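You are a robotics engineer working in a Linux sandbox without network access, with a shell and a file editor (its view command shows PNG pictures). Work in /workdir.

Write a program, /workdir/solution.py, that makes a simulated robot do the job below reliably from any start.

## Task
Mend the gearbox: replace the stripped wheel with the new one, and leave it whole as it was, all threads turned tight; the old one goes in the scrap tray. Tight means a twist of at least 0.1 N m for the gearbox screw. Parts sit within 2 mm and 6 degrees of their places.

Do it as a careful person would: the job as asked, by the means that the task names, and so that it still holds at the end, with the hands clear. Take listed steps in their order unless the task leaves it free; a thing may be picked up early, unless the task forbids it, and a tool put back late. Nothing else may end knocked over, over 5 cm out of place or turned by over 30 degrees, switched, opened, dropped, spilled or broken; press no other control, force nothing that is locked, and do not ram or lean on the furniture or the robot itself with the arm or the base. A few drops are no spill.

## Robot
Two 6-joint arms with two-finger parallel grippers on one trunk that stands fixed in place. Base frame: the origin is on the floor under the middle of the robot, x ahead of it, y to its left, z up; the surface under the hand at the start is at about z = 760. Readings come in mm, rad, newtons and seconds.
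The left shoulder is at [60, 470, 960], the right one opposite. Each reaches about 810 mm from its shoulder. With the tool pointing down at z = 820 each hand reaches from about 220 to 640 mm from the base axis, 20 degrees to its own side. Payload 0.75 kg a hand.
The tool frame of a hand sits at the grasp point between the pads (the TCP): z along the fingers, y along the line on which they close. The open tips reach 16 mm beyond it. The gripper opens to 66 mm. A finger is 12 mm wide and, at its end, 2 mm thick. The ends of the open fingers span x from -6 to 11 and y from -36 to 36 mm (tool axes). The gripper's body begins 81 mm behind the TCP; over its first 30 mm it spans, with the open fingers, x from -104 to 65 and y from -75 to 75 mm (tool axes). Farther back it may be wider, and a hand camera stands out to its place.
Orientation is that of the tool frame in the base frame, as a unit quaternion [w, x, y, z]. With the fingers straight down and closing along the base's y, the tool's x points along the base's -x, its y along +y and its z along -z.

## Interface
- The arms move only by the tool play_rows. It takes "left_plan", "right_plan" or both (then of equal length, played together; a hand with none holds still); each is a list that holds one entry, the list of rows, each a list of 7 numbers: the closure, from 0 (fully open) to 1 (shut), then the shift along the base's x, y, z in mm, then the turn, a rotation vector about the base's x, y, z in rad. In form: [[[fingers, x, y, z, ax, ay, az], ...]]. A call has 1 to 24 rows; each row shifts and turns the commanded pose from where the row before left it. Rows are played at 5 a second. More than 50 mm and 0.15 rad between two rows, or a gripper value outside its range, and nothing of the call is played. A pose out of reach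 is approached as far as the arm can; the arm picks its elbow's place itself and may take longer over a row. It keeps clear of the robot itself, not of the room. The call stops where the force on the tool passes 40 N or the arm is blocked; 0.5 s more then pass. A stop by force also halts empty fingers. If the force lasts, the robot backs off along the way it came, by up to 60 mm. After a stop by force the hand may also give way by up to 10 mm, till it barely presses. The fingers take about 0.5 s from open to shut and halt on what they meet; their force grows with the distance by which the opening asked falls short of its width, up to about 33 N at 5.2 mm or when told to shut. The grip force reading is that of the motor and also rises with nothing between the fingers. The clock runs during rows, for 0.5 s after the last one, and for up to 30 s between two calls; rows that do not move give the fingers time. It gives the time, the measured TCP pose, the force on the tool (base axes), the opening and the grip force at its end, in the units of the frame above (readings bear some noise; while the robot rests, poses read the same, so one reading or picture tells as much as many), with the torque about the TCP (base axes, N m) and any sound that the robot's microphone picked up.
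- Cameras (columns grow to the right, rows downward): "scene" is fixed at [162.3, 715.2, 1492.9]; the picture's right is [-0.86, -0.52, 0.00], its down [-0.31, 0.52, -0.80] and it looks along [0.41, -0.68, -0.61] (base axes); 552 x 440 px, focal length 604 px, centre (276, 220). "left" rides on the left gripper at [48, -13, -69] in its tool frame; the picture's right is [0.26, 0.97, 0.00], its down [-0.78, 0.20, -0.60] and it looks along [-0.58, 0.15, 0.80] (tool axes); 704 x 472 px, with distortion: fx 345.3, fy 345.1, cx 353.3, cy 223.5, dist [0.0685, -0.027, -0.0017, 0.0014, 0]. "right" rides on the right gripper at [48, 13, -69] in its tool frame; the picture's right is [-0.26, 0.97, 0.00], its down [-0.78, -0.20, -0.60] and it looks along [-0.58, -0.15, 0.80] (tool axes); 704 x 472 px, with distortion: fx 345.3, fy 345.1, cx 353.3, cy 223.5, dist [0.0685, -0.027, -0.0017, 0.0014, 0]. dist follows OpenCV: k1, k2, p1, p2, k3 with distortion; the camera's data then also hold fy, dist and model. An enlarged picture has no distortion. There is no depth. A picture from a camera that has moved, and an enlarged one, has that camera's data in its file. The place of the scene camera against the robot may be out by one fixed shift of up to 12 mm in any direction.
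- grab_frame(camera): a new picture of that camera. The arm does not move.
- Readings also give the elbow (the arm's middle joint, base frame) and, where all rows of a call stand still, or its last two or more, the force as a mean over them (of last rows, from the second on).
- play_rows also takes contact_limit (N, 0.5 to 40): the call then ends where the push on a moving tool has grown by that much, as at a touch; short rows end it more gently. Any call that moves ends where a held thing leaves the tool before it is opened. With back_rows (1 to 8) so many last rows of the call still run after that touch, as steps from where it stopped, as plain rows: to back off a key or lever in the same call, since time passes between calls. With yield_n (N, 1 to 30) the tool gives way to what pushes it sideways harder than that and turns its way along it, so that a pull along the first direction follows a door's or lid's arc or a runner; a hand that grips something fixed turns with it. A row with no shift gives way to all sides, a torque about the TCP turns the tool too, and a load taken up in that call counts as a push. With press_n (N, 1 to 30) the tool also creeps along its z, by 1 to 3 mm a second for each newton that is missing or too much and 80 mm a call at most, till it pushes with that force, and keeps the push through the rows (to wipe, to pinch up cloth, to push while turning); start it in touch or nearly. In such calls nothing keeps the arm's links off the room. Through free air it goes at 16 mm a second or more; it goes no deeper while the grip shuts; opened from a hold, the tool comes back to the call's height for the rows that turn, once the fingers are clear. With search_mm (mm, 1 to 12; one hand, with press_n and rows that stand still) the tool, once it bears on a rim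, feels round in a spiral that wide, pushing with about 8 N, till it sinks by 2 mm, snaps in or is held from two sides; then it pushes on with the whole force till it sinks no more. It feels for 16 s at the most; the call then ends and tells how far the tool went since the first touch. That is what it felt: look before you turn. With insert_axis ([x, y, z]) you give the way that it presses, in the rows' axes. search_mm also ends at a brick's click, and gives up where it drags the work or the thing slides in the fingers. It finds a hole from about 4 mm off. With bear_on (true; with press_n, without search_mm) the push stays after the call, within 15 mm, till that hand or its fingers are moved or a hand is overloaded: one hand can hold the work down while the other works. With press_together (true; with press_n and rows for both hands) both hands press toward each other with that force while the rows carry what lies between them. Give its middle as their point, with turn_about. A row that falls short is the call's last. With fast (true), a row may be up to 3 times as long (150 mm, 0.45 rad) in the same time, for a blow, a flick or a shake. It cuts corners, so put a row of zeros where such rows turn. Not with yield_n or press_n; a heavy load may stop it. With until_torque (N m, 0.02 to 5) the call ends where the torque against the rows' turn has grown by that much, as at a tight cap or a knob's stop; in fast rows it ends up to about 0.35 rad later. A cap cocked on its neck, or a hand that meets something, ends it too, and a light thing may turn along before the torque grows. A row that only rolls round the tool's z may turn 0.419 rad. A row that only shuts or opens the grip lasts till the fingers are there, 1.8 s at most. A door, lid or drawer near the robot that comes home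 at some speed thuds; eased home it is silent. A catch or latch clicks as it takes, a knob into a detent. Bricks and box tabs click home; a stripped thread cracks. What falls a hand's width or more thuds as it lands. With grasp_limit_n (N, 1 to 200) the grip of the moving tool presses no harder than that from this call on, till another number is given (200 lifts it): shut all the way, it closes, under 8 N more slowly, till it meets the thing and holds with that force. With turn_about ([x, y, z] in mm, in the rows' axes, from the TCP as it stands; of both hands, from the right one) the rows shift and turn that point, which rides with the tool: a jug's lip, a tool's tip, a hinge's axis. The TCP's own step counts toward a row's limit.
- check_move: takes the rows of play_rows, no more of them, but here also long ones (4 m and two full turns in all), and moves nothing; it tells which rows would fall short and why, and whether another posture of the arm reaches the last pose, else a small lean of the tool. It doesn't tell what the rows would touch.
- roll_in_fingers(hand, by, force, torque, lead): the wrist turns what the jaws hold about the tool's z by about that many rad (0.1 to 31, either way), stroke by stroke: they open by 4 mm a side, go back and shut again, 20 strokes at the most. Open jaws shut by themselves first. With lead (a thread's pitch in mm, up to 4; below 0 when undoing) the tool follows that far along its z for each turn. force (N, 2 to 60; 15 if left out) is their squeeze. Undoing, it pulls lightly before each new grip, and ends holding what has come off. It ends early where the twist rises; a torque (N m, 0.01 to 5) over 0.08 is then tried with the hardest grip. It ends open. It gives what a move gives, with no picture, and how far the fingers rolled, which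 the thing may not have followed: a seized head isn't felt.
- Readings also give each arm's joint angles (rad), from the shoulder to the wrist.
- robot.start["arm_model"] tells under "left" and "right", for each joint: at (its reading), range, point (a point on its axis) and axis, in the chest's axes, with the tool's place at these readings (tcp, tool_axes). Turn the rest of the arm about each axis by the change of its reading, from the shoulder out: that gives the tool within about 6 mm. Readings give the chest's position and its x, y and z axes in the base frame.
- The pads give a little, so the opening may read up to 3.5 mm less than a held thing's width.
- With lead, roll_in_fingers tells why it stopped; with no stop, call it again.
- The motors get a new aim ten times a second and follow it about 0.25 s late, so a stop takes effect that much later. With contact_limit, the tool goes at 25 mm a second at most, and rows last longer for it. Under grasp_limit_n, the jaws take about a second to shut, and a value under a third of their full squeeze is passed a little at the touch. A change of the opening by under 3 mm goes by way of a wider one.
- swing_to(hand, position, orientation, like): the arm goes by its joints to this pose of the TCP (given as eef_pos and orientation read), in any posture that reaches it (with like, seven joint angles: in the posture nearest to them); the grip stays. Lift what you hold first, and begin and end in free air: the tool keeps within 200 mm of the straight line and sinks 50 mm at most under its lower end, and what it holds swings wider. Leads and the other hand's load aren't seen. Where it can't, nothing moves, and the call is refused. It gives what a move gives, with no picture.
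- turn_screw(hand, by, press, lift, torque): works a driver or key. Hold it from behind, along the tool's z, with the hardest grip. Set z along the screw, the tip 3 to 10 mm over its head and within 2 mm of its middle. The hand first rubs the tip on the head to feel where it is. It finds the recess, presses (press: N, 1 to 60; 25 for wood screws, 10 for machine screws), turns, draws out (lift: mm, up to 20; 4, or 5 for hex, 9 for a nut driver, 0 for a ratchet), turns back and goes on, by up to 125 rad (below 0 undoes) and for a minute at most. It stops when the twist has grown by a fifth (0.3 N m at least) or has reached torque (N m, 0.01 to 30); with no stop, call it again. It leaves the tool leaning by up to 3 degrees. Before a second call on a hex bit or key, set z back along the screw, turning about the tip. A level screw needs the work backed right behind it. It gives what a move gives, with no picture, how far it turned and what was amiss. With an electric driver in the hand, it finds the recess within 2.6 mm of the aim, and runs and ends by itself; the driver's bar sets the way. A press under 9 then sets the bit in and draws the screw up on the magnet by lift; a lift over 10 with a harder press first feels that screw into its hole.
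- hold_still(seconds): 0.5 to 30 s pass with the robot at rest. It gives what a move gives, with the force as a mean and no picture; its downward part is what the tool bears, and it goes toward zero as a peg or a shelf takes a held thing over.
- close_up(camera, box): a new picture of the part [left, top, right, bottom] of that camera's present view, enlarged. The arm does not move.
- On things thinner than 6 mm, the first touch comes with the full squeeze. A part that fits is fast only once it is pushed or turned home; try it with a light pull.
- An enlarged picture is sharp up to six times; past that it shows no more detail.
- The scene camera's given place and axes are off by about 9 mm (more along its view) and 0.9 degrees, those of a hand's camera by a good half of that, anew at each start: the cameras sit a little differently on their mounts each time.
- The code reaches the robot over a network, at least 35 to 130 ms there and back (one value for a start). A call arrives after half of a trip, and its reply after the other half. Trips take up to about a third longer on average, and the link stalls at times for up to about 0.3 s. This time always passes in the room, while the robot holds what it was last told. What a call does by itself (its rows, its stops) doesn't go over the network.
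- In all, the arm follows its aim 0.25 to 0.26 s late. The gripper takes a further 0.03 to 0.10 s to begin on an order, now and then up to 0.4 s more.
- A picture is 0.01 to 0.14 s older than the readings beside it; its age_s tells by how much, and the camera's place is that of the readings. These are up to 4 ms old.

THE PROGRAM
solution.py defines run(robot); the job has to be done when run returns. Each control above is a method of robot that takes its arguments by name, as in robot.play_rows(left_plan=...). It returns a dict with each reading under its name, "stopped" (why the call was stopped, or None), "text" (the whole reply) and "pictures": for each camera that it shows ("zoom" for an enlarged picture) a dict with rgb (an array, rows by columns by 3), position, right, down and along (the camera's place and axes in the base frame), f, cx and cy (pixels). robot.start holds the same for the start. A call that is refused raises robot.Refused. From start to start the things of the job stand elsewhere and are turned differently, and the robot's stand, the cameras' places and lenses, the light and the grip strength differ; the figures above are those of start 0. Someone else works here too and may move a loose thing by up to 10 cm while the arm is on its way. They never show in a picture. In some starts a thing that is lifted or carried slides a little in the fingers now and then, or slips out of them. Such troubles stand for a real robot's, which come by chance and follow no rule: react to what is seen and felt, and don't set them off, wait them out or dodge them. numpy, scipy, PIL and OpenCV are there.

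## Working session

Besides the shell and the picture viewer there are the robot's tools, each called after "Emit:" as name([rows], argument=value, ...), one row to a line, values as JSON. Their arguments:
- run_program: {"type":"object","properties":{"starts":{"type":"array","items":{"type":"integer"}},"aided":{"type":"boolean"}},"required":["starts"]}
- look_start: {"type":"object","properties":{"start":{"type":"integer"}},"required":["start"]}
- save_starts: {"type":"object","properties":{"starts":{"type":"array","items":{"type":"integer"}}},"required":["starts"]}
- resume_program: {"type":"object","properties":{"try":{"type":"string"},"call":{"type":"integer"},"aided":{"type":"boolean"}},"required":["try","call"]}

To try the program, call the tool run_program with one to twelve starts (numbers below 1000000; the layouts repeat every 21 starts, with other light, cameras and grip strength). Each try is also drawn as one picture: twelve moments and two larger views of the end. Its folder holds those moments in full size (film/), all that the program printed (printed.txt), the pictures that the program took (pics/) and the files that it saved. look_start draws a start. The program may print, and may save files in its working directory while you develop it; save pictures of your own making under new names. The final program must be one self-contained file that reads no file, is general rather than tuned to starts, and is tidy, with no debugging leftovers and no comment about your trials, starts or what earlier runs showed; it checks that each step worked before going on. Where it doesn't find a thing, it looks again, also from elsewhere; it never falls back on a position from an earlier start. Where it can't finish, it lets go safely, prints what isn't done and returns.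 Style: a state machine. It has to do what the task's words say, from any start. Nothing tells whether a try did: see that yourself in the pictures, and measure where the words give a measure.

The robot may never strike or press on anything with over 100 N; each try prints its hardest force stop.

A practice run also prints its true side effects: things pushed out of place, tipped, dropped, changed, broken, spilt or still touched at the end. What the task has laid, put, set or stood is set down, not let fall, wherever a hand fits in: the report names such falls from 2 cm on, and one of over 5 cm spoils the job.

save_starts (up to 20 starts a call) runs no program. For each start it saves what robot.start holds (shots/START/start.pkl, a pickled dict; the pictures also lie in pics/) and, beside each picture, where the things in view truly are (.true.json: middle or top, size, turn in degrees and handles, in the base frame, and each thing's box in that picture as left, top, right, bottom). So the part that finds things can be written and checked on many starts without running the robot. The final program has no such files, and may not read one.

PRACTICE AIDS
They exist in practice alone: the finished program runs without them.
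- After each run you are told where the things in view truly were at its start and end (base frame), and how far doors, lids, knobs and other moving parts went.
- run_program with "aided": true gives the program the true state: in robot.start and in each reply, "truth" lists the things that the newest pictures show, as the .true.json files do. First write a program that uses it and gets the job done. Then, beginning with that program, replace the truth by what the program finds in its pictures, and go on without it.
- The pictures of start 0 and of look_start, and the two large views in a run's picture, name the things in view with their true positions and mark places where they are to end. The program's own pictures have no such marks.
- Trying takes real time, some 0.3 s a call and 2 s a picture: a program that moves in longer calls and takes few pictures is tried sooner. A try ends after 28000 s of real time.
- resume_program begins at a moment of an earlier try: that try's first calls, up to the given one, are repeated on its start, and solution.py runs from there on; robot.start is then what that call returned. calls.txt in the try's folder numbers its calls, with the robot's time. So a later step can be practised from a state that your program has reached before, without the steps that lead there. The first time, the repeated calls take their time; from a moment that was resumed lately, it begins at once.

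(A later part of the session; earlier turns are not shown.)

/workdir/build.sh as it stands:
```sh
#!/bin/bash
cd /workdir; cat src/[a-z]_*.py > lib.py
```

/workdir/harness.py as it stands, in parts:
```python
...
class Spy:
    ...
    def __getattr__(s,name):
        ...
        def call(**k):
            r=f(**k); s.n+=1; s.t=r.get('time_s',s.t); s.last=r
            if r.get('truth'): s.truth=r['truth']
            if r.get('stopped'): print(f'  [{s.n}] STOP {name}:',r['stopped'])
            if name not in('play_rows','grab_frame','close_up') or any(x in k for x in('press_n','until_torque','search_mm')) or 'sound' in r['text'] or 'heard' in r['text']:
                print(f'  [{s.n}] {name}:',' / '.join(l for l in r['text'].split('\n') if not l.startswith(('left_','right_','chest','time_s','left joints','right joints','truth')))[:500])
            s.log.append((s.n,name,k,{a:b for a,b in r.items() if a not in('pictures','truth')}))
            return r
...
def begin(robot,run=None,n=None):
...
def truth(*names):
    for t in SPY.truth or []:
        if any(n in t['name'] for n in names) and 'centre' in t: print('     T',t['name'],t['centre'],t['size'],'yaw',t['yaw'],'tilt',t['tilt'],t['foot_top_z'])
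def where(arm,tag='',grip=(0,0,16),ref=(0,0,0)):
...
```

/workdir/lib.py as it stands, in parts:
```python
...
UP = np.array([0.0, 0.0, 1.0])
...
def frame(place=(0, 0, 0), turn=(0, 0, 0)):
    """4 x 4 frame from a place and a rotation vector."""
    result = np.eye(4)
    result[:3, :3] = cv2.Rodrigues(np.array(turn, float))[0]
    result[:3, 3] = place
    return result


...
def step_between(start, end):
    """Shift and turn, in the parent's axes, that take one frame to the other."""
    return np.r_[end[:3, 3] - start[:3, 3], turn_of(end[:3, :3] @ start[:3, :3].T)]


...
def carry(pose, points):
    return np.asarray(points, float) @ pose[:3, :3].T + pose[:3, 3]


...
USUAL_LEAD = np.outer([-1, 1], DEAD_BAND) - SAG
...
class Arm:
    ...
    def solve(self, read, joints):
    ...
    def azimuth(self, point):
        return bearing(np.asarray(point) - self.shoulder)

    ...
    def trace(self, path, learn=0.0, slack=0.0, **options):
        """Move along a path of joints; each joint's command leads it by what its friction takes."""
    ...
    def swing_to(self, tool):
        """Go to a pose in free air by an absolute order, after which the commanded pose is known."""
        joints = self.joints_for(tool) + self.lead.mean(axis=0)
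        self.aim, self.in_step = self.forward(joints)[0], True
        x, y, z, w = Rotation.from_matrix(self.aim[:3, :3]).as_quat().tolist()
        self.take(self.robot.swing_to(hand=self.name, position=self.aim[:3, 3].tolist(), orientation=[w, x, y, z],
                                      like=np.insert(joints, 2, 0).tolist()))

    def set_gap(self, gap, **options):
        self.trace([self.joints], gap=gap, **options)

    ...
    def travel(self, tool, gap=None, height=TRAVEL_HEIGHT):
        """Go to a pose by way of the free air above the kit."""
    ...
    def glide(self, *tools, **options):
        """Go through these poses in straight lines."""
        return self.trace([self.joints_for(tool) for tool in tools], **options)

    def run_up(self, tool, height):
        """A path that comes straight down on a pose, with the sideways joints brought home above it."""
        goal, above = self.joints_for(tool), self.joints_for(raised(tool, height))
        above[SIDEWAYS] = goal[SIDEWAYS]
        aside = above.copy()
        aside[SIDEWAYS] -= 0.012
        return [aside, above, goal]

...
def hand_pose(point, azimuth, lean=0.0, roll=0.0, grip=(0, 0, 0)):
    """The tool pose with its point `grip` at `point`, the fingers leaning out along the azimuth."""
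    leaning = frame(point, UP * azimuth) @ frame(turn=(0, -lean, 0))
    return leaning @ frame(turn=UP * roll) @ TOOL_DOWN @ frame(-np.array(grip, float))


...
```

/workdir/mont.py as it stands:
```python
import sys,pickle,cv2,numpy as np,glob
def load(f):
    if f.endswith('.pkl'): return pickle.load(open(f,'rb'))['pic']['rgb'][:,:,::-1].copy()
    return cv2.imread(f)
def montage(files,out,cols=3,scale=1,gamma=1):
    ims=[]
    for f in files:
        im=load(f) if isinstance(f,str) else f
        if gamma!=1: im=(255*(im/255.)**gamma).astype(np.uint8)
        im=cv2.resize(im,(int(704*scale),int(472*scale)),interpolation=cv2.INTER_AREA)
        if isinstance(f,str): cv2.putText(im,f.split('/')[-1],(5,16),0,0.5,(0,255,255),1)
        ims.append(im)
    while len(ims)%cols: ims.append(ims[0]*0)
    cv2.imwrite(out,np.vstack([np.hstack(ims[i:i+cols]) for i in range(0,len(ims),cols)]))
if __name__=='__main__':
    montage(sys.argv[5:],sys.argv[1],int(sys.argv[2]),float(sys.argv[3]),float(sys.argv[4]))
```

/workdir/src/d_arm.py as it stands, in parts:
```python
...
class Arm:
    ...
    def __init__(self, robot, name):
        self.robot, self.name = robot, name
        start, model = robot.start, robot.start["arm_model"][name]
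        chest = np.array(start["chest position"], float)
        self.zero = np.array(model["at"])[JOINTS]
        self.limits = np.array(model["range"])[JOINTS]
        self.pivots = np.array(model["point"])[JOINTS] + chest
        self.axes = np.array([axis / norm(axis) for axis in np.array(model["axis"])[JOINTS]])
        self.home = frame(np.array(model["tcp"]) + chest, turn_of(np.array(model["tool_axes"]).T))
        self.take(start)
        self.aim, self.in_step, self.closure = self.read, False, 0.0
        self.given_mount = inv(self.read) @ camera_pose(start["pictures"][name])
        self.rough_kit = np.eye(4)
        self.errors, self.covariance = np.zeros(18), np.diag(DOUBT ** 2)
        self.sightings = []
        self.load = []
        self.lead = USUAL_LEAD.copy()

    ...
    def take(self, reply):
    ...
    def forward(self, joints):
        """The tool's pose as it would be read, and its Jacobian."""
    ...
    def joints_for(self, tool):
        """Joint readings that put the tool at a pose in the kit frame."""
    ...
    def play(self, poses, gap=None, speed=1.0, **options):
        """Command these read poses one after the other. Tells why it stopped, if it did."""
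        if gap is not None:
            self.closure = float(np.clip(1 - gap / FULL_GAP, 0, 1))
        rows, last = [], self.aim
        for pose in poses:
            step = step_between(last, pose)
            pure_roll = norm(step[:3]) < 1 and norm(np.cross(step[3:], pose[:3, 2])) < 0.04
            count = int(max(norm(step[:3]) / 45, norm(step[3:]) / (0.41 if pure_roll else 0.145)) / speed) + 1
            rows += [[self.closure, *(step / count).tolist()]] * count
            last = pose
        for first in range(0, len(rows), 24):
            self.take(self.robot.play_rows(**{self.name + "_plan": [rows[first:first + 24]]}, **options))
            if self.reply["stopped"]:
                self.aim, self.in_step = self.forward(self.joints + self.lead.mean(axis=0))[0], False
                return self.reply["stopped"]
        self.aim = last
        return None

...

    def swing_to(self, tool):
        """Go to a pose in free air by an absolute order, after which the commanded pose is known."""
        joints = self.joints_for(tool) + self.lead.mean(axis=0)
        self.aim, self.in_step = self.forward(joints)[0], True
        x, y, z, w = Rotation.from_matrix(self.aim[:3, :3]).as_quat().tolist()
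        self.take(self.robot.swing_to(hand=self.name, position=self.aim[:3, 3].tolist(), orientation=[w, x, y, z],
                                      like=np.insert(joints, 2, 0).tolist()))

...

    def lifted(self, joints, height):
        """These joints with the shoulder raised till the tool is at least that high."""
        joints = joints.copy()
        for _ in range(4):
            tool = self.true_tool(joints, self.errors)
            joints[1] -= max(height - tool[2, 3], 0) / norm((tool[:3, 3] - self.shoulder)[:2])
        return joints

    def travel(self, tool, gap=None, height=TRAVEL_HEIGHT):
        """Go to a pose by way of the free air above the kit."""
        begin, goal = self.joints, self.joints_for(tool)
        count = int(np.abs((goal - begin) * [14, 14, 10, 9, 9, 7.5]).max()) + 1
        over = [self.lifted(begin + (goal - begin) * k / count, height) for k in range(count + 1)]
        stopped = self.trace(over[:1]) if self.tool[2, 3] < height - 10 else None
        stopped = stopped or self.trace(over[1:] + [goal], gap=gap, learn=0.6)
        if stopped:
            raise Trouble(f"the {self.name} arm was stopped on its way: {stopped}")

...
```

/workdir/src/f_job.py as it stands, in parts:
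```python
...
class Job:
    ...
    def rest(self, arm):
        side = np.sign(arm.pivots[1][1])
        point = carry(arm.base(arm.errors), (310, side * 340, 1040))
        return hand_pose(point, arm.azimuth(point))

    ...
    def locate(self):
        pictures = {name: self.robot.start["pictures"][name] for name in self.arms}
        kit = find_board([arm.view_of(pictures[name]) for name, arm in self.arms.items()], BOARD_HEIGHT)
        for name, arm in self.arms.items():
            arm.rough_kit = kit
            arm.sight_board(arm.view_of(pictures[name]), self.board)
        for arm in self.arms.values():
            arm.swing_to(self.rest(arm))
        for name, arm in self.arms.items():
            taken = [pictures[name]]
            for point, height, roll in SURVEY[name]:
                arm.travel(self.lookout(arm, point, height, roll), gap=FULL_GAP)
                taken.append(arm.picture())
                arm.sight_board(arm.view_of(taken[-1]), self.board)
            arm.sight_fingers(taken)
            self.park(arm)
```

```bash
cd /workdir; sed -i "s/and 'centre' in t: print/and 'size' in t and 'centre' in t: print/" harness.py; cat > cmdq.py <<'E'
import sys
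from viz import *
run,name,lo,hi=sys.argv[1],sys.argv[2],int(sys.argv[3]),int(sys.argv[4])
S=pickle.load(open(f'runs/{run}/states.pkl','rb')); log={l[0]:l for l in pickle.load(open(f'runs/{run}/log.pkl','rb'))}
prev=None
for n in sorted(S):
    if not lo<=n<=hi or n not in log or log[n][1] not in('play_rows','swing_to') or (log[n][1]=='play_rows' and name+'_plan' not in log[n][2]): continue
    a=pickle.loads(S[n]).arms[name]; c=a.solve(a.aim,a.joints)
    rows=np.array(log[n][2][name+'_plan'][0]) if log[n][1]=='play_rows' else np.zeros((1,7))
    extra=[l for l in log[n][3]['text'].split('\n') if not l.startswith(('left_','right_','chest','time_s','truth'))]
    print(n,len(rows),'q',np.round(a.joints[1:3],3),'dq',np.round((a.joints-prev)*1e3) if prev is not None else '','cmd-q',np.round((c-a.joints)*1e3,1),'lead',np.round(a.lead[:,1:3].T.ravel()*1e3),'tipz %.1f'%carry(a.tool,(3,0,16))[2],' '.join(extra)[:100])
    prev=a.joints
E
python3 cmdq.py 031_start0 left 150 191; python3 cmdq.py 032_start0 left 191 200
```

```text
153 3 q [0.91 0.66] dq  cmd-q [ -3.1 -50.7  10.   -2.2 -14.7  -8.7] lead [-23.  -5. -19.  -1.] tipz 109.5 left joints allow a turn about the tool's z of: [5.411, -0.524]
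154 22 q [0.9  0.76] dq [   95.   -15.    97.   -12.  -147. -2423.] cmd-q [ -0.4 -24.7  35.5   2.  -25.2 -14.1] lead [-27. -11. -15.   5.] tipz 89.8 left joints allow a turn about the tool's z of: [2.967, -2.967]
156 6 q [0.91 0.84] dq [ -1.  14.  82.   5. -99.  -2.] cmd-q [  0.1 -16.5  23.8   2.7 -24.2  -7.4] lead [-28. -14. -12.  10.] tipz 57.6 left joints allow a turn about the tool's z of: [2.967, -2.967]
157 1 q [0.92 0.83] dq [ -0.   4. -11.  -0.  12.   2.] cmd-q [ -4.1 -25.6  10.2  -0.4 -23.   -8.1] lead [-28. -14. -12.  10.] tipz 58.2 left joints allow a turn about the tool's z of: [2.967, -2.967]
159 2 q [0.92 0.78] dq [ -1.   1. -46.  -4.  42.   7.] cmd-q [ -3.5 -38.2  17.6   3.5 -22.7 -12.8] lead [-28. -14. -12.  10.] tipz 71.5 left joints allow a turn about the tool's z of: [2.967, -2.967]
161 2 q [0.91 0.71] dq [  0.  -5. -71.   1.  92.   0.] cmd-q [ -3.1 -53.1   9.9   6.1 -15.9 -16.3] lead [-28. -14. -12.  10.] tipz 95.4 left joints allow a turn about the tool's z of: [2.967, -2.967]
163 8 q [0.51 1.65] dq [-140. -400.  942.    2. -565.  -10.] cmd-q [ -6.9  -5.4  11.5   2.1 -19.9 -17.9] lead [-28. -14. -12.  10.] tipz 39.3 left joints allow a turn about the tool's z of: [2.967, -2.967]
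165 2 q [0.55 1.66] dq [ -0.  34.   7.  -0. -40.   0.] cmd-q [ -9.2  -8.6  14.2   1.1 -19.8 -17.9] lead [-28. -14. -12.  10.] tipz 22.5 left joints allow a turn about the tool's z of: [2.967, -2.967]
167 1 q [0.55 1.66] dq [-0.  1.  0. -3.  5. 12.] cmd-q [ -4.  -22.   -1.3   3.  -16.2 -17.8] lead [-28. -14. -12.  10.] tipz 21.9 left joints allow a turn about the tool's z of: [2.967, -2.967]
168 2 q [0.48 1.62] dq [  1. -64. -37.   2.  99. -12.] cmd-q [ -9.6 -35.3  -1.4   5.3 -11.  -18.1] lead [-28. -14. -12.  10.] tipz 59.6 left joints allow a turn about the tool's z of: [2.967, -2.967]
170 3 q [0.36 1.62] dq [  -1. -119.   -0.   -4.    5.   14.] cmd-q [ -3.4 -33.9  -0.9   3.1 -15.4 -19.9] lead [-28. -14. -12.  10.] tipz 116.6 left joints allow a turn about the tool's z of: [2.967, -2.967]
171 8 q [0.77 1.03] dq [ 144.  406. -592.    4.  297.  -18.] cmd-q [ -4.4 -15.6   7.5   5.3 -21.5 -14.9] lead [-29. -15.  -6.  14.] tipz 80.4 left joints allow a turn about the tool's z of: [2.967, -2.967]
175 2 q [0.72 1.01] dq [ -0. -45. -16.  -0.  11.   2.] cmd-q [ -6.  -51.   19.4  -0.1 -26.8 -10.7] lead [-29. -15.  -6.  14.] tipz 111.0 left joints allow a turn about the tool's z of: [2.967, -2.967]
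176 15 q [0.89 0.8 ] dq [  -3.  170. -218.    4.  101. 1590.] cmd-q [ -7.7 -25.4  18.4  -0.4 -26.6  -2.9] lead [-33. -21.  -4.  16.] tipz 80.5 left joints allow a turn about the tool's z of: [4.538, -1.396]
180 2 q [0.85 0.78] dq [ -1. -46. -12.   2.   7.   2.] cmd-q [ -5.6 -51.9  17.7  -2.6 -23.2  -9.8] lead [-33. -21.  -4.  16.] tipz 111.6 left joints allow a turn about the tool's z of: [4.538, -1.396]
182 3 q [0.88 0.82] dq [   -0.    27.    38.   -12.   -28. -3194.] cmd-q [ -6.4 -11.5  12.3   5.7 -11.1 -17.3] lead [-29. -15.  -5.  14.] tipz 83.8 left joints allow a turn about the tool's z of: [1.396, -4.712]
186 2 q [0.84 0.82] dq [ -0. -39.  -4.  -2.   2.   3.] cmd-q [ -6.  -49.5   7.8   1.  -14.5 -13.1] lead [-29. -15.  -5.  14.] tipz 108.4 left joints allow a turn about the tool's z of: [1.396, -4.712]
188 14 q [0.88 0.81] dq [  -2.   44.   -6.   10.    0. 4487.] cmd-q [ -4.5 -10.8   9.8  -0.4  -8.4  -6. ] lead [-28. -13.  -5.  14.] tipz 84.2 left joints allow a turn about the tool's z of: [5.76, -0.175]
193 1 q [0.91 0.78] dq  cmd-q [ -2.3 -29.5  27.8   2.5 -32.3 -15.7] lead [-28. -13.  -5.  14.] tipz 76.2 left joints allow a turn about the tool's z of: [2.967, -2.967]
195 6 q [0.94 0.84] dq [  2.  29.  56.   0. -86.   1.] cmd-q [ -0.7 -21.1  32.8   6.5 -29.7 -12.3] lead [-30. -17.  -4.  16.] tipz 43.2 left joints allow a turn about the tool's z of: [2.967, -2.967]
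196 1 q [0.94 0.82] dq [  1.   4. -17.   1.  18.  -0.] cmd-q [ -6.7 -27.2  23.5  -0.6 -33.6 -12.8] lead [-30. -17.  -4.  16.] tipz 46.1 left joints allow a turn about the tool's z of: [2.967, -2.967]
198 3 q [0.94 0.76] dq [  0.   1. -60.  -2.  71.   0.] cmd-q [ -6.1 -54.3  15.1   2.7 -21.1 -13.2] lead [-30. -17.  -4.  16.] tipz 62.7 left joints allow a turn about the tool's z of: [2.967, -2.967]
```

```bash
cd /workdir; python3 - <<'E'
import pickle,collections
for run in ('013_start0','024_start0','030_start0','031_start0'):
    try: log=pickle.load(open(f'runs/{run}/log.pkl','rb'))
    except Exception as e: print(run,e); continue
    for l in log:
        extra=[x for x in l[3]['text'].split('\n') if not x.startswith(('left_','right_','chest','time_s','truth','left joints','right joints'))]
        if extra and l[1]=='play_rows': print(run,l[0],' '.join(extra)[:330])
E
python3 cmdq.py 030_start0 left 100 125 | cut -c1-170
```

```text
024_start0 172 stopped in row 6 (right hand): the torque grew by the amount asked; the commanded pose is now the measured one
030_start0 157 left hand out of reach, approached as far as the arm can: row 1 (row 1: the arm is stretched; short by 7.0 mm and 0.017 rad)
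030_start0 158 left hand out of reach, approached as far as the arm can: row 1 (row 1: the arm is stretched; short by 19.0 mm and 0.0 rad)
107 22 q [0.93 0.74] dq  cmd-q [  0.4  -1.1 -20.2   0.5   7.5  -5.5] lead [-21.  -1. -19.  -2.] tipz 74.3 left joints allow a turn about the tool's z of: [0.0, -5.934]
109 2 q [0.95 0.77] dq [ -1.  20.  29.  -0. -36.   7.] cmd-q [-6.9 -8.1 -0.4  0.9 -4.3 -5.1] lead [-23.  -5. -19.  -1.] tipz 54.4 left joints allow a turn about the tool'
110 6 q [0.95 0.8 ] dq [ -3.   5.  27.   2. -41.  -0.] cmd-q [ 2.7 -1.3 -1.2  2.3 -5.4 -2.7] lead [-23.  -5. -19.  -1.] tipz 43.2 left joints allow a turn about the tool'
111 1 q [0.95 0.8 ] dq [ 1. -0. -0.  1. -1.  4.] cmd-q [ -3.9 -14.1  -9.5  -1.2  -0.7  -5.9] lead [-23.  -5. -19.  -1.] tipz 43.4 left joints allow a turn about the tool'
113 1 q [0.96 0.79] dq [  -4.    5.  -12.    2.    9. 5291.] cmd-q [ -3.3 -22.8  -1.8   1.5  -1.    5.8] lead [-23.  -5. -19.  -1.] tipz 44.1 left joints allow a turn abo
114 1 q [0.96 0.79] dq [-0.  0. -0.  0. -1.  7.] cmd-q [ -3.1 -14.5  -9.7  -0.2  -0.7  -9. ] lead [-23.  -5. -19.  -1.] tipz 44.0 left joints allow a turn about the tool'
116 9 q [0.95 0.8 ] dq [    5.    -5.    13.    -3.    -6. -5300.] cmd-q [ 1.5 -1.5 -0.6  2.3 -6.3 -4.3] lead [-23.  -5. -19.  -1.] tipz 43.3 left joints allow a turn abo
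117 1 q [0.95 0.8 ] dq [-1. -0. -0.  1. -2.  1.] cmd-q [ -2.8 -14.2  -9.4  -1.2  -0.3  -3.7] lead [-23.  -5. -19.  -1.] tipz 43.5 left joints allow a turn about the tool'
119 1 q [0.97 0.77] dq [  -5.   13.  -27.    3.   22. 5290.] cmd-q [ -2.5 -31.   14.9  -0.4 -15.4   6.6] lead [-23.  -5. -19.  -1.] tipz 44.4 left joints allow a turn abo
120 1 q [0.97 0.77] dq [-1.  2. -3.  2.  4.  5.] cmd-q [ -2.  -15.8  -7.1  -2.2  -5.5  -7.1] lead [-23.  -5. -19.  -1.] tipz 44.3 left joints allow a turn about the tool'
122 9 q [0.96 0.79] dq [    6.   -12.    25.    -9.   -19. -5297.] cmd-q [  2.5  -4.    5.4   4.3 -11.6  -4.4] lead [-23.  -5. -19.  -1.] tipz 43.6 left joints allow a tu
123 1 q [0.96 0.79] dq [ 1.  1. -1.  2. -1.  0.] cmd-q [ -3.9 -14.9  -8.5  -1.8  -0.8  -2.3] lead [-23.  -5. -19.  -1.] tipz 43.6 left joints allow a turn about the tool'
124 20 q [0.96 0.78] dq [  -4.    7.  -16.    2.   12. 5290.] cmd-q [ -2.7 -17.6   5.6  -0.4  -8.2   8.3] lead [-23.  -5. -19.  -1.] tipz 44.3 left joints allow a turn ab
125 1 q [0.96 0.78] dq [ 0. -1.  3.  1. -0.  7.] cmd-q [ -3.3 -13.  -13.1  -1.3  -1.9  -9.5] lead [-23.  -5. -19.  -1.] tipz 44.0 left joints allow a turn about the tool'
```

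```bash
cd /workdir; python3 cmdq.py 030_start0 left 126 156 | cut -c1-150; sed -n '145,156p' runs/030_start0/calls.txt | cut -c1-250
```

```text
127 9 q [0.96 0.79] dq  cmd-q [  0.9  -4.6   5.9   6.3 -10.4  -6.8] lead [-23.  -5. -19.  -1.] tipz 43.4 left joints allow a turn about the tool's z o
128 1 q [0.96 0.79] dq [-1.  3. -7.  2.  5.  6.] cmd-q [ -2.6 -17.8  -2.5  -2.1  -6.9  -8.5] lead [-23.  -5. -19.  -1.] tipz 43.5 left joints allow a 
129 20 q [0.96 0.78] dq [  -4.    3.  -10.    2.    9. 5300.] cmd-q [ -2.  -17.2   6.   -0.9  -8.4  -1.2] lead [-23.  -5. -19.  -1.] tipz 44.6 left jo
130 1 q [0.96 0.78] dq [-0.  1. -0.  2.  3.  4.] cmd-q [ -3.1 -15.2  -9.4  -2.4  -5.2  -6.5] lead [-23.  -5. -19.  -1.] tipz 44.2 left joints allow a 
132 9 q [0.96 0.79] dq [    3.    -7.    16.    -4.   -15. -5312.] cmd-q [  2.7  -6.1   9.2   4.4 -12.9  -5.6] lead [-23.  -5. -19.  -1.] tipz 43.5 le
133 1 q [0.96 0.79] dq [ 1.  1. -2.  2.  0.  0.] cmd-q [ -4.1 -14.9  -8.1  -1.8  -2.2  -2.4] lead [-23.  -5. -19.  -1.] tipz 43.7 left joints allow a 
134 22 q [0.96 0.77] dq [  -4.    7.  -16.    2.   14. 5297.] cmd-q [ -2.4 -19.    8.3  -0.3  -9.3   1.4] lead [-23.  -5. -19.  -1.] tipz 44.4 left jo
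135 1 q [0.97 0.76] dq [ 0.  2. -9.  2.  8.  8.] cmd-q [ -3.5 -16.1  -1.1  -1.9  -9.6  -9.8] lead [-23.  -5. -19.  -1.] tipz 45.9 left joints allow a 
137 9 q [0.96 0.79] dq [    6.   -10.    28.    -6.   -21. -5303.] cmd-q [  0.2  -6.8   9.6   4.7 -14.1  -6.6] lead [-23.  -5. -19.  -1.] tipz 43.2 le
138 1 q [0.96 0.79] dq [-1.  1. -3.  0.  1.  6.] cmd-q [ -2.1 -15.1  -7.1  -0.2  -3.   -8.1] lead [-23.  -5. -19.  -1.] tipz 43.6 left joints allow a 
139 20 q [0.96 0.77] dq [  -6.    7.  -16.    4.   14. 5295.] cmd-q [ -1.  -21.5  13.6  -3.  -13.9   3. ] lead [-23.  -5. -19.  -1.] tipz 44.4 left jo
140 1 q [0.97 0.77] dq [ 0.  2. -7.  1.  6.  9.] cmd-q [ -3.4 -16.3  -2.6  -1.3  -7.7 -11.4] lead [-23.  -5. -19.  -1.] tipz 45.3 left joints allow a 
142 9 q [0.96 0.79] dq [    7.    -8.    23.    -7.   -20. -5308.] cmd-q [  0.2  -8.3  13.2   6.1 -15.   -9.1] lead [-23.  -5. -19.  -1.] tipz 43.5 le
143 1 q [0.96 0.78] dq [-0.  2. -5.  0.  4.  4.] cmd-q [ -2.9 -16.6  -4.9  -0.2  -6.   -6.6] lead [-23.  -5. -19.  -1.] tipz 43.6 left joints allow a 
144 20 q [0.96 0.78] dq [  -5.    2.   -8.    4.    6. 5302.] cmd-q [ -1.2 -18.7   8.6  -2.8  -9.   -2.9] lead [-23.  -5. -19.  -1.] tipz 44.6 left jo
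145 1 q [0.97 0.76] dq [ -0.   3. -11.   3.  11.   3.] cmd-q [ -3.  -17.5   1.6  -2.9 -12.9  -5.7] lead [-23.  -5. -19.  -1.] tipz 46.1 left joints al
147 9 q [0.96 0.79] dq [    6.    -9.    27.    -5.   -25. -5311.] cmd-q [ -0.   -8.2  12.9   4.4 -11.1  -7.7] lead [-23.  -5. -19.  -1.] tipz 43.4 le
148 1 q [0.97 0.78] dq [ -1.   8. -16.  -2.  14.   6.] cmd-q [ -2.8 -21.9   6.    1.8 -16.   -8.3] lead [-23.  -5. -19.  -1.] tipz 43.7 left joints al
149 20 q [0.97 0.76] dq [  -4.    7.  -14.    4.   12. 5297.] cmd-q [ -0.9 -25.2  18.1  -3.8 -17.7   3.3] lead [-23.  -5. -19.  -1.] tipz 43.7 left jo
150 1 q [0.98 0.75] dq [  0.   3. -14.   2.  11.  10.] cmd-q [ -3.4 -17.6   4.3  -1.8 -13.5 -12.5] lead [-23.  -5. -19.  -1.] tipz 45.9 left joints al
151 2 q [0.98 0.69] dq [ -0.   2. -52.   2.  58.   5.] cmd-q [ -3.2 -41.2  -2.4  -1.8  -6.1  -7.3] lead [-23.  -5. -19.  -1.] tipz 60.4 left joints al
153 3 q [0.9  0.67] dq [ -0. -74. -23.   3.  16.   7.] cmd-q [ -2.9 -51.   13.6  -3.3 -17.9  -8.9] lead [-23.  -5. -19.  -1.] tipz 110.5 left joints a
155 7 q [1.16 0.26] dq [  100.   251.  -410.   -16.   225. -3663.] cmd-q [ -1.6 -37.8  30.5   3.9 -16.8 -18. ] lead [-34. -23.  -1.  10.] tipz 85.3 le
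145 378.7 s play_rows
146 384.1 s play_rows
147 386.5 s play_rows
148 387.8 s play_rows
149 392.4 s play_rows
150 393.7 s play_rows
151 394.9 s play_rows
152 394.9 s close_up
153 396.2 s play_rows
154 401.6 s play_rows
155 403.6 s play_rows
156 403.6 s grab_frame
```

```bash
cd /workdir; cp solution.py exp_parts.py; cat > solution.py <<'E'
import sys; sys.path.insert(0,'/workdir')
import harness
from harness import *
@guarded
def run(robot):
    job=begin(robot,'031_start0',191)
    a=job.arms['left']; P=np.array([0,10,110.]); az=a.azimuth(P); T=lambda r=-2.6,z=0:hand_pose(P+UP*z,az,0,r)
    def probe(tag):
        a.trace(a.run_up(T(),17)); print(tag,'t %.1f'%harness.SPY.t,'miss',step_between(T(),a.tool)*[1,1,1,1e3,1e3,1e3],'cmd-q',(a.solve(a.aim,a.joints)-a.joints)*1e3)
    a.lead=USUAL_LEAD.copy()
    a.travel(T(),height=100); probe('old'); t=harness.SPY.t; a.swing_to(T()); print('swing',harness.SPY.t-t); probe('synced'); probe('again')
    for k in range(8): a.glide(T(z=10)); a.glide(T())
    probe('updown')
    for k in range(12): a.set_gap(10+k%2*10)
    probe('gaps')
    for k in range(4):
        a.glide(*[T(r) for r in np.linspace(-2.6,2.6,15)[1:]],slack=0.03); a.glide(*[T(r) for r in np.linspace(2.6,-2.6,15)[1:]],slack=0.03)
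    probe('rolls')
    for k in range(4):
        a.glide(*[T(r,0.15*(r+2.6))@frame((0,0,0))for r in np.linspace(-2.6,2.6,15)[1:]],slack=0.03); a.glide(T(2.6,10)); a.glide(*[T(r,10) for r in np.linspace(2.6,-2.6,15)[1:]],slack=0.03); a.glide(T())
    probe('helix')
    S=lambda r:T(r)@frame((-2.5,0,0))@frame((0,0,0))
    for k in range(4):
        a.glide(*[S(r) for r in np.linspace(-2.6,2.6,15)],slack=0.03); a.glide(*[S(r) for r in np.linspace(2.6,-2.6,15)[1:]],slack=0.03)
    probe('eccentric')
    t=harness.SPY.t; a.swing_to(T()); print('swing',harness.SPY.t-t); probe('synced')
E
```

```text
(no output)
```

Emit:
resume_program(try="031_start0", call=191)

```text
start 0: the program ran to its end; ended at 610 s after 73 calls; force stops 0; side effects: none; picture: runs/033_start0/film.png
truly, at the start (base frame, mm): wheel middle [479.0, 178.0, 786.0], turned 69.0 degrees; gearbox cover middle [405.0, -10.0, 824.0], turned -125.0 degrees; gearbox screw middle [437.0, 35.0, 812.0], turned -90.0 degrees; gearbox screw middle [374.0, -55.0, 812.0], turned -90.0 degrees; scrap top [500.0, -280.0, 776.0], turned -90.0 degrees; yellow stubby screwdriver middle [375.0, -261.0, 820.0], turned 96.0 degrees; spare wiper motor middle [423.0, -69.0, 802.0], turned -90.0 degrees; gearbox kit board middle [445.0, -30.0, 784.0], turned -90.0 degrees; scrap tray middle [500.0, -280.0, 785.0], turned -90.0 degrees; red motor switch middle [638.0, -260.0, 878.0], turned to 12.0 degrees (shut -12.0, open 12.0); black switch box middle [638.0, -260.0, 865.0], turned -90.0 degrees
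truly, at the end (base frame, mm): wheel middle [479.0, 178.0, 786.0], turned 69.0 degrees; brass thrust ring middle [404.0, -10.0, 817.0], turned -90.0 degrees; gearbox cover middle [386.0, 129.0, 789.0], turned -117.0 degrees; gearbox screw middle [410.0, 178.0, 779.0], turned -74.0 degrees; gearbox screw middle [361.0, 80.0, 779.0], turned -152.0 degrees; stripped wheel middle [404.0, -10.0, 800.0], turned -90.0 degrees; scrap top [500.0, -280.0, 776.0], turned -90.0 degrees; spare wiper motor middle [423.0, -69.0, 802.0], turned -90.0 degrees; gearbox kit board middle [445.0, -30.0, 784.0], turned -90.0 degrees; yellow stubby screwdriver middle [375.0, -261.0, 820.0], turned 96.0 degrees; red battery lead middle [693.0, -100.0, 880.0]; scrap tray middle [500.0, -280.0, 785.0], turned -90.0 degrees; black switch box middle [638.0, -260.0, 865.0], turned -90.0 degrees; red motor switch middle [638.0, -260.0, 878.0], turned to 12.0 degrees (shut -12.0, open 12.0); red crocodile clip middle [759.0, -128.0, 963.0], turned -85.0 degrees; red supply lead middle [650.0, -400.0, 861.0]
truly, parts that move: red motor switch turns from -12 (shut) to 12 (open) degrees: 12 at the start, 12 to 12 on the way, 12 at the end
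old t 451.5 miss [-0.33 -2.71 -2.49  1.37 -1.06 12.91] cmd-q [ -0.27 -52.79  36.97   5.67 -19.67 -12.6 ]
  [195] swing_to: 
swing 0.8000000000000114
synced t 454.1 miss [-0.91  0.65 -6.12  4.72  7.32  2.18] cmd-q [  3.96 -35.85  -8.31   0.94   1.     2.21]
again t 455.8 miss [-0.29  0.58 -5.08  5.12  4.5   1.76] cmd-q [  3.88 -37.56  -1.51   3.45  -2.73   2.6 ]
updown t 473.7 miss [-0.57  1.14 -6.65  5.81  2.6   4.62] cmd-q [  3.42 -30.31 -20.89   5.38   9.99  -0.67]
gaps t 487.7 miss [ 0.04 -0.11 -1.4  -1.33  4.22  2.83] cmd-q [  4.86 -35.6    6.94  -0.18  -7.8    2.39]
rolls t 522.2 miss [-0.2   0.24 -6.61  7.71  8.99 -1.61] cmd-q [  4.35 -50.1   17.9    1.41 -14.36   6.37]
helix t 564.9 miss [-0.53  0.33 -3.62  6.41  5.06  2.4 ] cmd-q [  3.19 -41.32  10.73   3.76 -12.58   1.29]
eccentric t 607.7 miss [ 0.34  1.83 -3.31  3.96  9.75  1.48] cmd-q [  7.69 -36.23   1.76  -1.43  -9.55   6.53]
  [263] swing_to: 
swing 0.7999999999999545
synced t 610.3 miss [-1.01  0.   -6.51  5.12  8.95  1.4 ] cmd-q [  3.52 -42.81   3.98  -0.13  -5.63   2.5 ]
END calls 264 t 610.3
```

```bash
cd /workdir; python3 - <<'E'
s=open('src/d_arm.py').read()
s=s.replace('''self.aim, self.in_step = self.forward(self.joints + self.lead.mean(axis=0))[0], False''','''self.aim = self.forward(self.joints + self.lead.mean(axis=0))[0]''')
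s=s.replace("self.aim, self.in_step, self.closure = self.read, False, 0.0","self.aim, self.closure = self.read, 0.0")
i=s.index('    def swing_to'); j=s.index('    def lifted')
s=s[:i]+'''    def swing_to(self, joints):
        """Go to these joints by an absolute order, after which the commanded pose is known exactly."""
        joints = joints + self.lead.mean(axis=0)
        aim = self.forward(joints)[0]
        x, y, z, w = Rotation.from_matrix(aim[:3, :3]).as_quat().tolist()
        try:
            self.take(self.robot.swing_to(hand=self.name, position=aim[:3, 3].tolist(), orientation=[w, x, y, z],
                                          like=np.insert(joints, 2, 0).tolist()))
        except self.robot.Refused as e:
            print('swing refused',e)
            return False
        self.aim = aim
        return True

    def set_gap(self, gap, **options):
        self.play([self.aim], gap=gap, **options)

'''+s[j:]
s=s.replace('''        stopped = stopped or self.trace(over[1:]''','''        self.swing_to(self.joints)
        stopped = stopped or self.trace(over[1:]''')
open('src/d_arm.py','w').write(s)
s=open('src/f_job.py').read()
s=s.replace("arm.swing_to(self.rest(arm))","arm.swing_to(arm.joints_for(self.rest(arm)))")
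open('src/f_job.py','w').write(s)
s=open('harness.py').read()
s=s.replace("if name not in('play_rows','grab_frame','close_up') or","if name not in('play_rows','grab_frame','close_up','swing_to') or 'out of reach' in r['text'] or")
open('harness.py','w').write(s)
E
./build.sh; sed -e "s/a=job.arms\['left'\]; K=/a=job.arms['left']; a.lead=USUAL_LEAD.copy(); K=/" -e "s/at(a,K,42.5,L)/at(a,K,41.5,L)/" exp_parts.py > solution.py
```

```text
(no output)
```

Emit:
resume_program(try="031_start0", call=191, aided=true)

```text
start 0: the program ran to its end; ended at 528 s after 88 calls; force stops 0; side effects: none; picture: runs/034_start0/film.png
truly, at the start (base frame, mm): wheel middle [479.0, 178.0, 786.0], turned 69.0 degrees; gearbox cover middle [405.0, -10.0, 824.0], turned -125.0 degrees; gearbox screw middle [437.0, 35.0, 812.0], turned -90.0 degrees; gearbox screw middle [374.0, -55.0, 812.0], turned -90.0 degrees; scrap top [500.0, -280.0, 776.0], turned -90.0 degrees; yellow stubby screwdriver middle [375.0, -261.0, 820.0], turned 96.0 degrees; spare wiper motor middle [423.0, -69.0, 802.0], turned -90.0 degrees; gearbox kit board middle [445.0, -30.0, 784.0], turned -90.0 degrees; scrap tray middle [500.0, -280.0, 785.0], turned -90.0 degrees; red motor switch middle [638.0, -260.0, 878.0], turned to 12.0 degrees (shut -12.0, open 12.0); black switch box middle [638.0, -260.0, 865.0], turned -90.0 degrees
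truly, at the end (base frame, mm): wheel middle [405.0, -10.0, 800.0], turned 49.0 degrees; brass thrust ring middle [362.0, 231.0, 774.0], turned -74.0 degrees; gearbox cover middle [386.0, 129.0, 789.0], turned -117.0 degrees; gearbox screw middle [410.0, 178.0, 779.0], turned -74.0 degrees; gearbox screw middle [361.0, 80.0, 779.0], turned -152.0 degrees; stripped wheel middle [499.0, -281.0, 790.0], turned -54.0 degrees; scrap top [500.0, -280.0, 776.0], turned -90.0 degrees; spare wiper motor middle [423.0, -69.0, 802.0], turned -90.0 degrees; gearbox kit board middle [445.0, -30.0, 784.0], turned -90.0 degrees; yellow stubby screwdriver middle [375.0, -261.0, 820.0], turned 96.0 degrees; red battery lead middle [693.0, -100.0, 880.0]; scrap tray middle [500.0, -280.0, 785.0], turned -90.0 degrees; black switch box middle [638.0, -260.0, 865.0], turned -90.0 degrees; red motor switch middle [638.0, -260.0, 878.0], turned to 12.0 degrees (shut -12.0, open 12.0); red crocodile clip middle [759.0, -128.0, 963.0], turned -85.0 degrees; red supply lead middle [650.0, -400.0, 861.0]
truly, parts that move: red motor switch turns from -12 (shut) to 12 (open) degrees: 12 at the start, 12 to 12 on the way, 12 at the end; yellow pointer turns from 0 (shut) to 140 (open) degrees: 97 at the start, 97 to 97 on the way, 97 at the end
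9.0 tilt 0 [835.0, 863.0]
     T stripped wheel [499.0, -281.0, 790.0] [73.0, 73.0, 28.0] yaw -54.0 tilt 0 [776.0, 804.0]
== new over call 265 t=520
  [266] z60: tip [-0.78  0.34 57.83] z-axis [ 4.18 -5.75] roll -0.05 gap 22.7 grip 32.9 F [1.7, -1.9, 3.5] M [-0.01, 0.12, -0.09]
     T wheel [405.0, -10.0, 828.0] [73.0, 73.0, 28.0] yaw 50.0 tilt 1 [813.0, 843.0]
     T stripped wheel [499.0, -281.0, 790.0] [73.0, 73.0, 28.0] yaw -54.0 tilt 0 [776.0, 804.0]
     T spare wiper motor [423.0, -69.0, 802.0] [229.0, 128.0, 61.0] yaw -90.0 tilt 0 [771.0, 833.0]
  [268] z50: tip [-1.    0.37 48.08] z-axis [ 4.16 -5.71] roll -0.05 gap 22.7 grip 33.1 F [0.9, -2.8, 2.3] M [0.16, 0.02, 0.07]
     T wheel [405.0, -10.0, 819.0] [73.0, 73.0, 28.0] yaw 50.0 tilt 1 [804.0, 834.0]
     T stripped wheel [499.0, -281.0, 790.0] [73.0, 73.0, 28.0] yaw -54.0 tilt 0 [776.0, 804.0]
     T spare wiper motor [423.0, -69.0, 802.0] [229.0, 128.0, 61.0] yaw -90.0 tilt 0 [771.0, 833.0]
  [270] z40: tip [-1.03  0.64 38.2 ] z-axis [ 4.18 -5.73] roll -0.05 gap 22.7 grip 33.7 F [1.4, -1.5, 3.7] M [0.15, 0.06, 0.06]
     T wheel [405.0, -10.0, 809.0] [73.0, 73.0, 28.0] yaw 50.0 tilt 1 [794.0, 824.0]
     T stripped wheel [499.0, -281.0, 790.0] [73.0, 73.0, 28.0] yaw -54.0 tilt 0 [776.0, 804.0]
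     T spare wiper motor [423.0, -69.0, 802.0] [229.0, 128.0, 61.0] yaw -90.0 tilt 0 [771.0, 833.0]
  [272] z33: tip [-0.99  0.63 31.66] z-axis [ 4.24 -5.8 ] roll -0.05 gap 22.7 grip 33.0 F [1.1, -2.3, 2.9] M [0.15, 0.06, 0.08]
     T wheel [405.0, -10.0, 802.0] [73.0, 73.0, 28.0] yaw 50.0 tilt 1 [787.0, 817.0]
     T stripped wheel [499.0, -281.0, 790.0] [73.0, 73.0, 28.0] yaw -54.0 tilt 0 [776.0, 804.0]
     T spare wiper motor [423.0, -69.0, 802.0] [229.0, 128.0, 61.0] yaw -90.0 tilt 0 [771.0, 833.0]
  [274] z26: tip [-0.97  0.35 29.4 ] z-axis [ 4.29 -5.88] roll -0.05 gap 22.7 grip 32.8 F [1.8, -3.5, 10.3] M [0.18, 0.09, 0.05]
     T wheel [405.0, -10.0, 800.0] [73.0, 73.0, 28.0] yaw 50.0 tilt 1 [785.0, 815.0]
     T stripped wheel [499.0, -281.0, 790.0] [73.0, 73.0, 28.0] yaw -54.0 tilt 0 [776.0, 804.0]
     T spare wiper motor [423.0, -69.0, 802.0] [229.0, 128.0, 61.0] yaw -90.0 tilt 0 [771.0, 833.0]
     T wheel [405.0, -10.0, 800.0] [73.0, 73.0, 28.0] yaw 49.0 tilt 0 [786.0, 814.0]
     T stripped wheel [499.0, -281.0, 790.0] [73.0, 73.0, 28.0] yaw -54.0 tilt 0 [776.0, 804.0]
     T spare wiper motor [423.0, -69.0, 802.0] [229.0, 128.0, 61.0] yaw -90.0 tilt 0 [771.0, 833.0]
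END calls 279 t 528.2
```

```bash
cd /workdir; head -52 runs/034_start0/printed.txt | cut -c1-200; ls runs/034_start0/*.jpg | xargs -n1 basename | tr '\n' ' '; cd runs/034_start0; python3 ../../mont.py ../../v/m.png 3 0.7 0.8 $(ls v*ring*.jpg) $(ls v*old*.jpg | head -5)
```

```text
  [196] land: tip [-0.18  0.84 38.92] z-axis [ 4.06 -5.94] roll -0.06 gap 39.8 grip 0.0 F [1.8, -2.6, 2.3] M [0.12, 0.0, -0.11]
  [197] shut: tip [-0.85  0.64 37.35] z-axis [ 4.11 -5.98] roll -0.05 gap 28.5 grip 33.0 F [2.3, -1.9, 4.1] M [-0.04, 0.07, -0.07]
  [199] up: tip [-1.4   0.98 58.32] z-axis [ 3.93 -5.61] roll -0.05 gap 28.5 grip 32.6 F [-0.6, 0.2, -5.8] M [-0.14, 0.04, 0.02]
     T brass thrust ring [404.0, -9.0, 838.0] [29.0, 29.0, 5.0] yaw -89.0 tilt 1 [835.0, 840.0]
     T stripped wheel [404.0, -10.0, 800.0] [73.0, 73.0, 28.0] yaw -90.0 tilt 0 [786.0, 814.0]
     T spare wiper motor [423.0, -69.0, 802.0] [229.0, 128.0, 61.0] yaw -90.0 tilt 0 [771.0, 833.0]
  [203] down: tip [-44.18 240.82   2.02] z-axis [ 6.12 -4.78] roll -0.06 gap 28.5 grip 32.9 F [2.6, -0.1, 3.0] M [0.08, 0.09, -0.06]
     T brass thrust ring [362.0, 231.0, 781.0] [29.0, 29.0, 5.0] yaw -74.0 tilt 0 [778.0, 783.0]
     T brass thrust ring [362.0, 231.0, 774.0] [29.0, 29.0, 5.0] yaw -74.0 tilt 0 [772.0, 777.0]
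== ring off call 211 t=462
  [214] board right True n=98 share=1.00 dev=0.5 tip-innov [-0.02 -0.35  0.1 ] resid [-0.01 -0.27  0.07]
  [217] land: tip [-0.59 -1.88 29.45] z-axis [1.39 1.82] roll 0.02 gap 35.5 grip 0.0 F [0.8, 1.6, 3.1] M [-0.12, -0.01, 0.13]
  [218] shut: tip [-1.78 -1.06 28.81] z-axis [1.25 1.95] roll 0.02 gap 23.0 grip 33.1 F [-6.4, -8.3, 4.4] M [0.05, -0.12, 0.14]
  [220] up: tip [-1.6  -1.69 32.66] z-axis [1.11 1.8 ] roll 0.02 gap 23.0 grip 33.2 F [3.2, 4.4, -7.1] M [0.18, -0.08, -0.04]
     T stripped wheel [404.0, -10.0, 804.0] [73.0, 73.0, 28.0] yaw -90.0 tilt 0 [790.0, 818.0]
     T spare wiper motor [423.0, -69.0, 802.0] [229.0, 128.0, 61.0] yaw -90.0 tilt 0 [771.0, 833.0]
  [222] up: tip [-1.53 -1.63 45.55] z-axis [0.99 1.63] roll 0.02 gap 22.7 grip 32.7 F [2.0, 2.1, -6.2] M [0.13, -0.08, -0.06]
     T stripped wheel [404.0, -10.0, 817.0] [73.0, 73.0, 28.0] yaw -90.0 tilt 1 [802.0, 831.0]
     T spare wiper motor [423.0, -69.0, 802.0] [229.0, 128.0, 61.0] yaw -90.0 tilt 0 [771.0, 833.0]
  [224] up: tip [-1.44 -1.53 58.1 ] z-axis [0.88 1.48] roll 0.02 gap 23.0 grip 32.5 F [3.1, 2.8, -5.3] M [0.11, -0.02, 0.01]
     T stripped wheel [405.0, -10.0, 830.0] [73.0, 73.0, 28.0] yaw -90.0 tilt 1 [816.0, 845.0]
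     T spare wiper motor [423.0, -69.0, 802.0] [229.0, 128.0, 61.0] yaw -90.0 tilt 0 [771.0, 833.0]
  [226] up: tip [-1.7  -1.76 80.91] z-axis [0.88 1.47] roll 0.02 gap 22.7 grip 33.1 F [6.1, 9.1, -3.1] M [-0.12, -0.01, 0.01]
     T stripped wheel [404.0, -10.0, 854.0] [73.0, 73.0, 28.0] yaw -90.0 tilt 1 [839.0, 868.0]
     T spare wiper motor [423.0, -69.0, 802.0] [229.0, 128.0, 61.0] yaw -90.0 tilt 0 [771.0, 833.0]
== old lifted call 227 t=475
  [231] down: tip [ 0.18 -1.79 14.7 ] z-axis [-0.12  2.4 ] roll -1.18 gap 22.6 grip 33.1 F [2.4, -0.4, 3.2] M [0.02, 0.08, 0.06]
     T stripped wheel [499.0, -281.0, 790.0] [73.0, 73.0, 28.0] yaw -54.0 tilt 0 [776.0, 804.0]
     T stripped wheel [499.0, -281.0, 790.0] [73.0, 73.0, 28.0] yaw -54.0 tilt 0 [776.0, 804.0]
  [239] board right True n=97 share=1.00 dev=0.6 tip-innov [-0.05 -0.31  0.1 ] resid [-0.04 -0.27  0.06]
== old out call 243 t=493
  [246] board left True n=41 share=1.00 dev=0.4 tip-innov [0.11 0.11 0.19] resid [0.03 0.07 0.08]
  [252] board left True n=58 share=0.95 dev=0.7 tip-innov [-0.01 -0.2  -0.24] resid [ 0.04 -0.17 -0.17]
  [256] board left True n=65 share=1.00 dev=0.9 tip-innov [ 0.31 -0.1  -0.44] resid [ 0.16 -0.03 -0.3 ]
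  [259] land: tip [-2.01  0.03 15.15] z-axis [ 6.09 -4.12] roll -0.05 gap 35.7 grip 0.0 F [1.8, -0.3, 3.0] M [0.14, 0.06, -0.09]
  [260] shut: tip [-1.96  0.06 15.1 ] z-axis [ 6.05 -4.09] roll -0.05 gap 22.7 grip 33.1 F [-5.9, 4.1, 4.5] M [-0.03, -0.22, -0.05]
     T wheel [478.0, 178.0, 851.0] [73.0, 73.0, 28.0] yaw 69.0 tilt 0 [837.0, 865.0]
     T stripped wheel [499.0, -281.0, 790.0] [73.0, 73.0, 28.0] yaw -54.0 tilt 0 [776.0, 804.0]
  [265] over: tip [-2.66 -1.83 77.64] z-axis [ 4.06 -5.82] roll -0.06 gap 22.7 grip 33.0 F [-11.4, 13.5, -2.0] M [0.07, -0.12, 0.11]
     T wheel [403.0, -13.0, 849.0] [73.0, 73.0, 28.0] yaw 49.0 tilt 0 [835.0, 863.0]
     T stripped wheel [499.0, -281.0, 790.0] [73.0, 73.0, 28.0] yaw -54.0 tilt 0 [776.0, 804.0]
== new over call 265 t=520
  [266] z60: tip [-0.78  0.34 57.83] z-axis [ 4.18 -5.75] roll -0.05 gap 22.7 grip 32.9 F [1.7, -1.9, 3.5] M [-0.01, 0.12, -0.09]
     T wheel [405.0, -10.0, 828.0] [73.0, 73.0, 28.0] yaw 50.0 tilt 1 [813.0, 843.0]
     T stripped wheel [499.0, -281.0, 790.0] [73.0, 73.0, 28.0] yaw -54.0 tilt 0 [776.0, 804.0]
     T spare wiper motor [423.0, -69.0, 802.0] [229.0, 128.0, 61.0] yaw -90.0 tilt 0 [771.0, 833.0]
  [268] z50: tip [-1.    0.37 48.08] z-axis [ 4.16 -5.71] roll -0.05 gap 22.7 grip 33.1 F [0.9, -2.8, 2.3] M [0.16, 0.02, 0.07]
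     T wheel [405.0, -10.0, 819.0] [73.0, 73.0, 28.0] yaw 50.0 tilt 1 [804.0, 834.0]
     T stripped wheel [499.0, -281.0, 790.0] [73.0, 73.0, 28.0] yaw -54.0 tilt 0 [776.0, 804.0]
     T spare wiper motor [423.0, -69.0, 802.0] [229.0, 128.0, 61.0] yaw -90.0 tilt 0 [771.0, 833.0]
  [270] z40: tip [-1.03  0.64 38.2 ] z-axis [ 4.18 -5.73] roll -0.05 gap 22.7 grip 33.7 F [1.4, -1.5, 3.7] M [0.15, 0.06, 0.06]
     T wheel [405.0, -10.0, 809.0] [73.0, 73.0, 28.0] yaw 50.0 tilt 1 [794.0, 824.0]
v0195_ring.jpg v0198_ringheld.jpg v0200_ringheld.jpg v0201_ringheldz.jpg v0204_ringheld.jpg v0207_ring.jpg v0208_ringz.jpg v0214_board.jpg v0214_old.jpg v0215_oldz.jpg v0219_oldheld.jpg v0221_oldheld.jpg v0223_oldheld.jpg v0225_oldheld.jpg v0227_oldheld.jpg v0229_oldheld.jpg v0232_oldheld.jpg v0235_tray.jpg v0239_board.jpg v0239_empty.jpg v0240_emptyz.jpg v0246_board.jpg v0246_new.jpg v0247_newz.jpg v0252_board.jpg v0252_new.jpg v0253_newz.jpg v0256_board.jpg v0256_new.jpg v0257_newz.jpg v0261_newheld.jpg v0263_newheld.jpg v0265_newheld.jpg v0267_newheld.jpg v0269_newheld.jpg v0271_newheld.jpg v0273_newheld.jpg v0275_newheld.jpg v0278_newin.jpg v0279_newinz.jpg 
```

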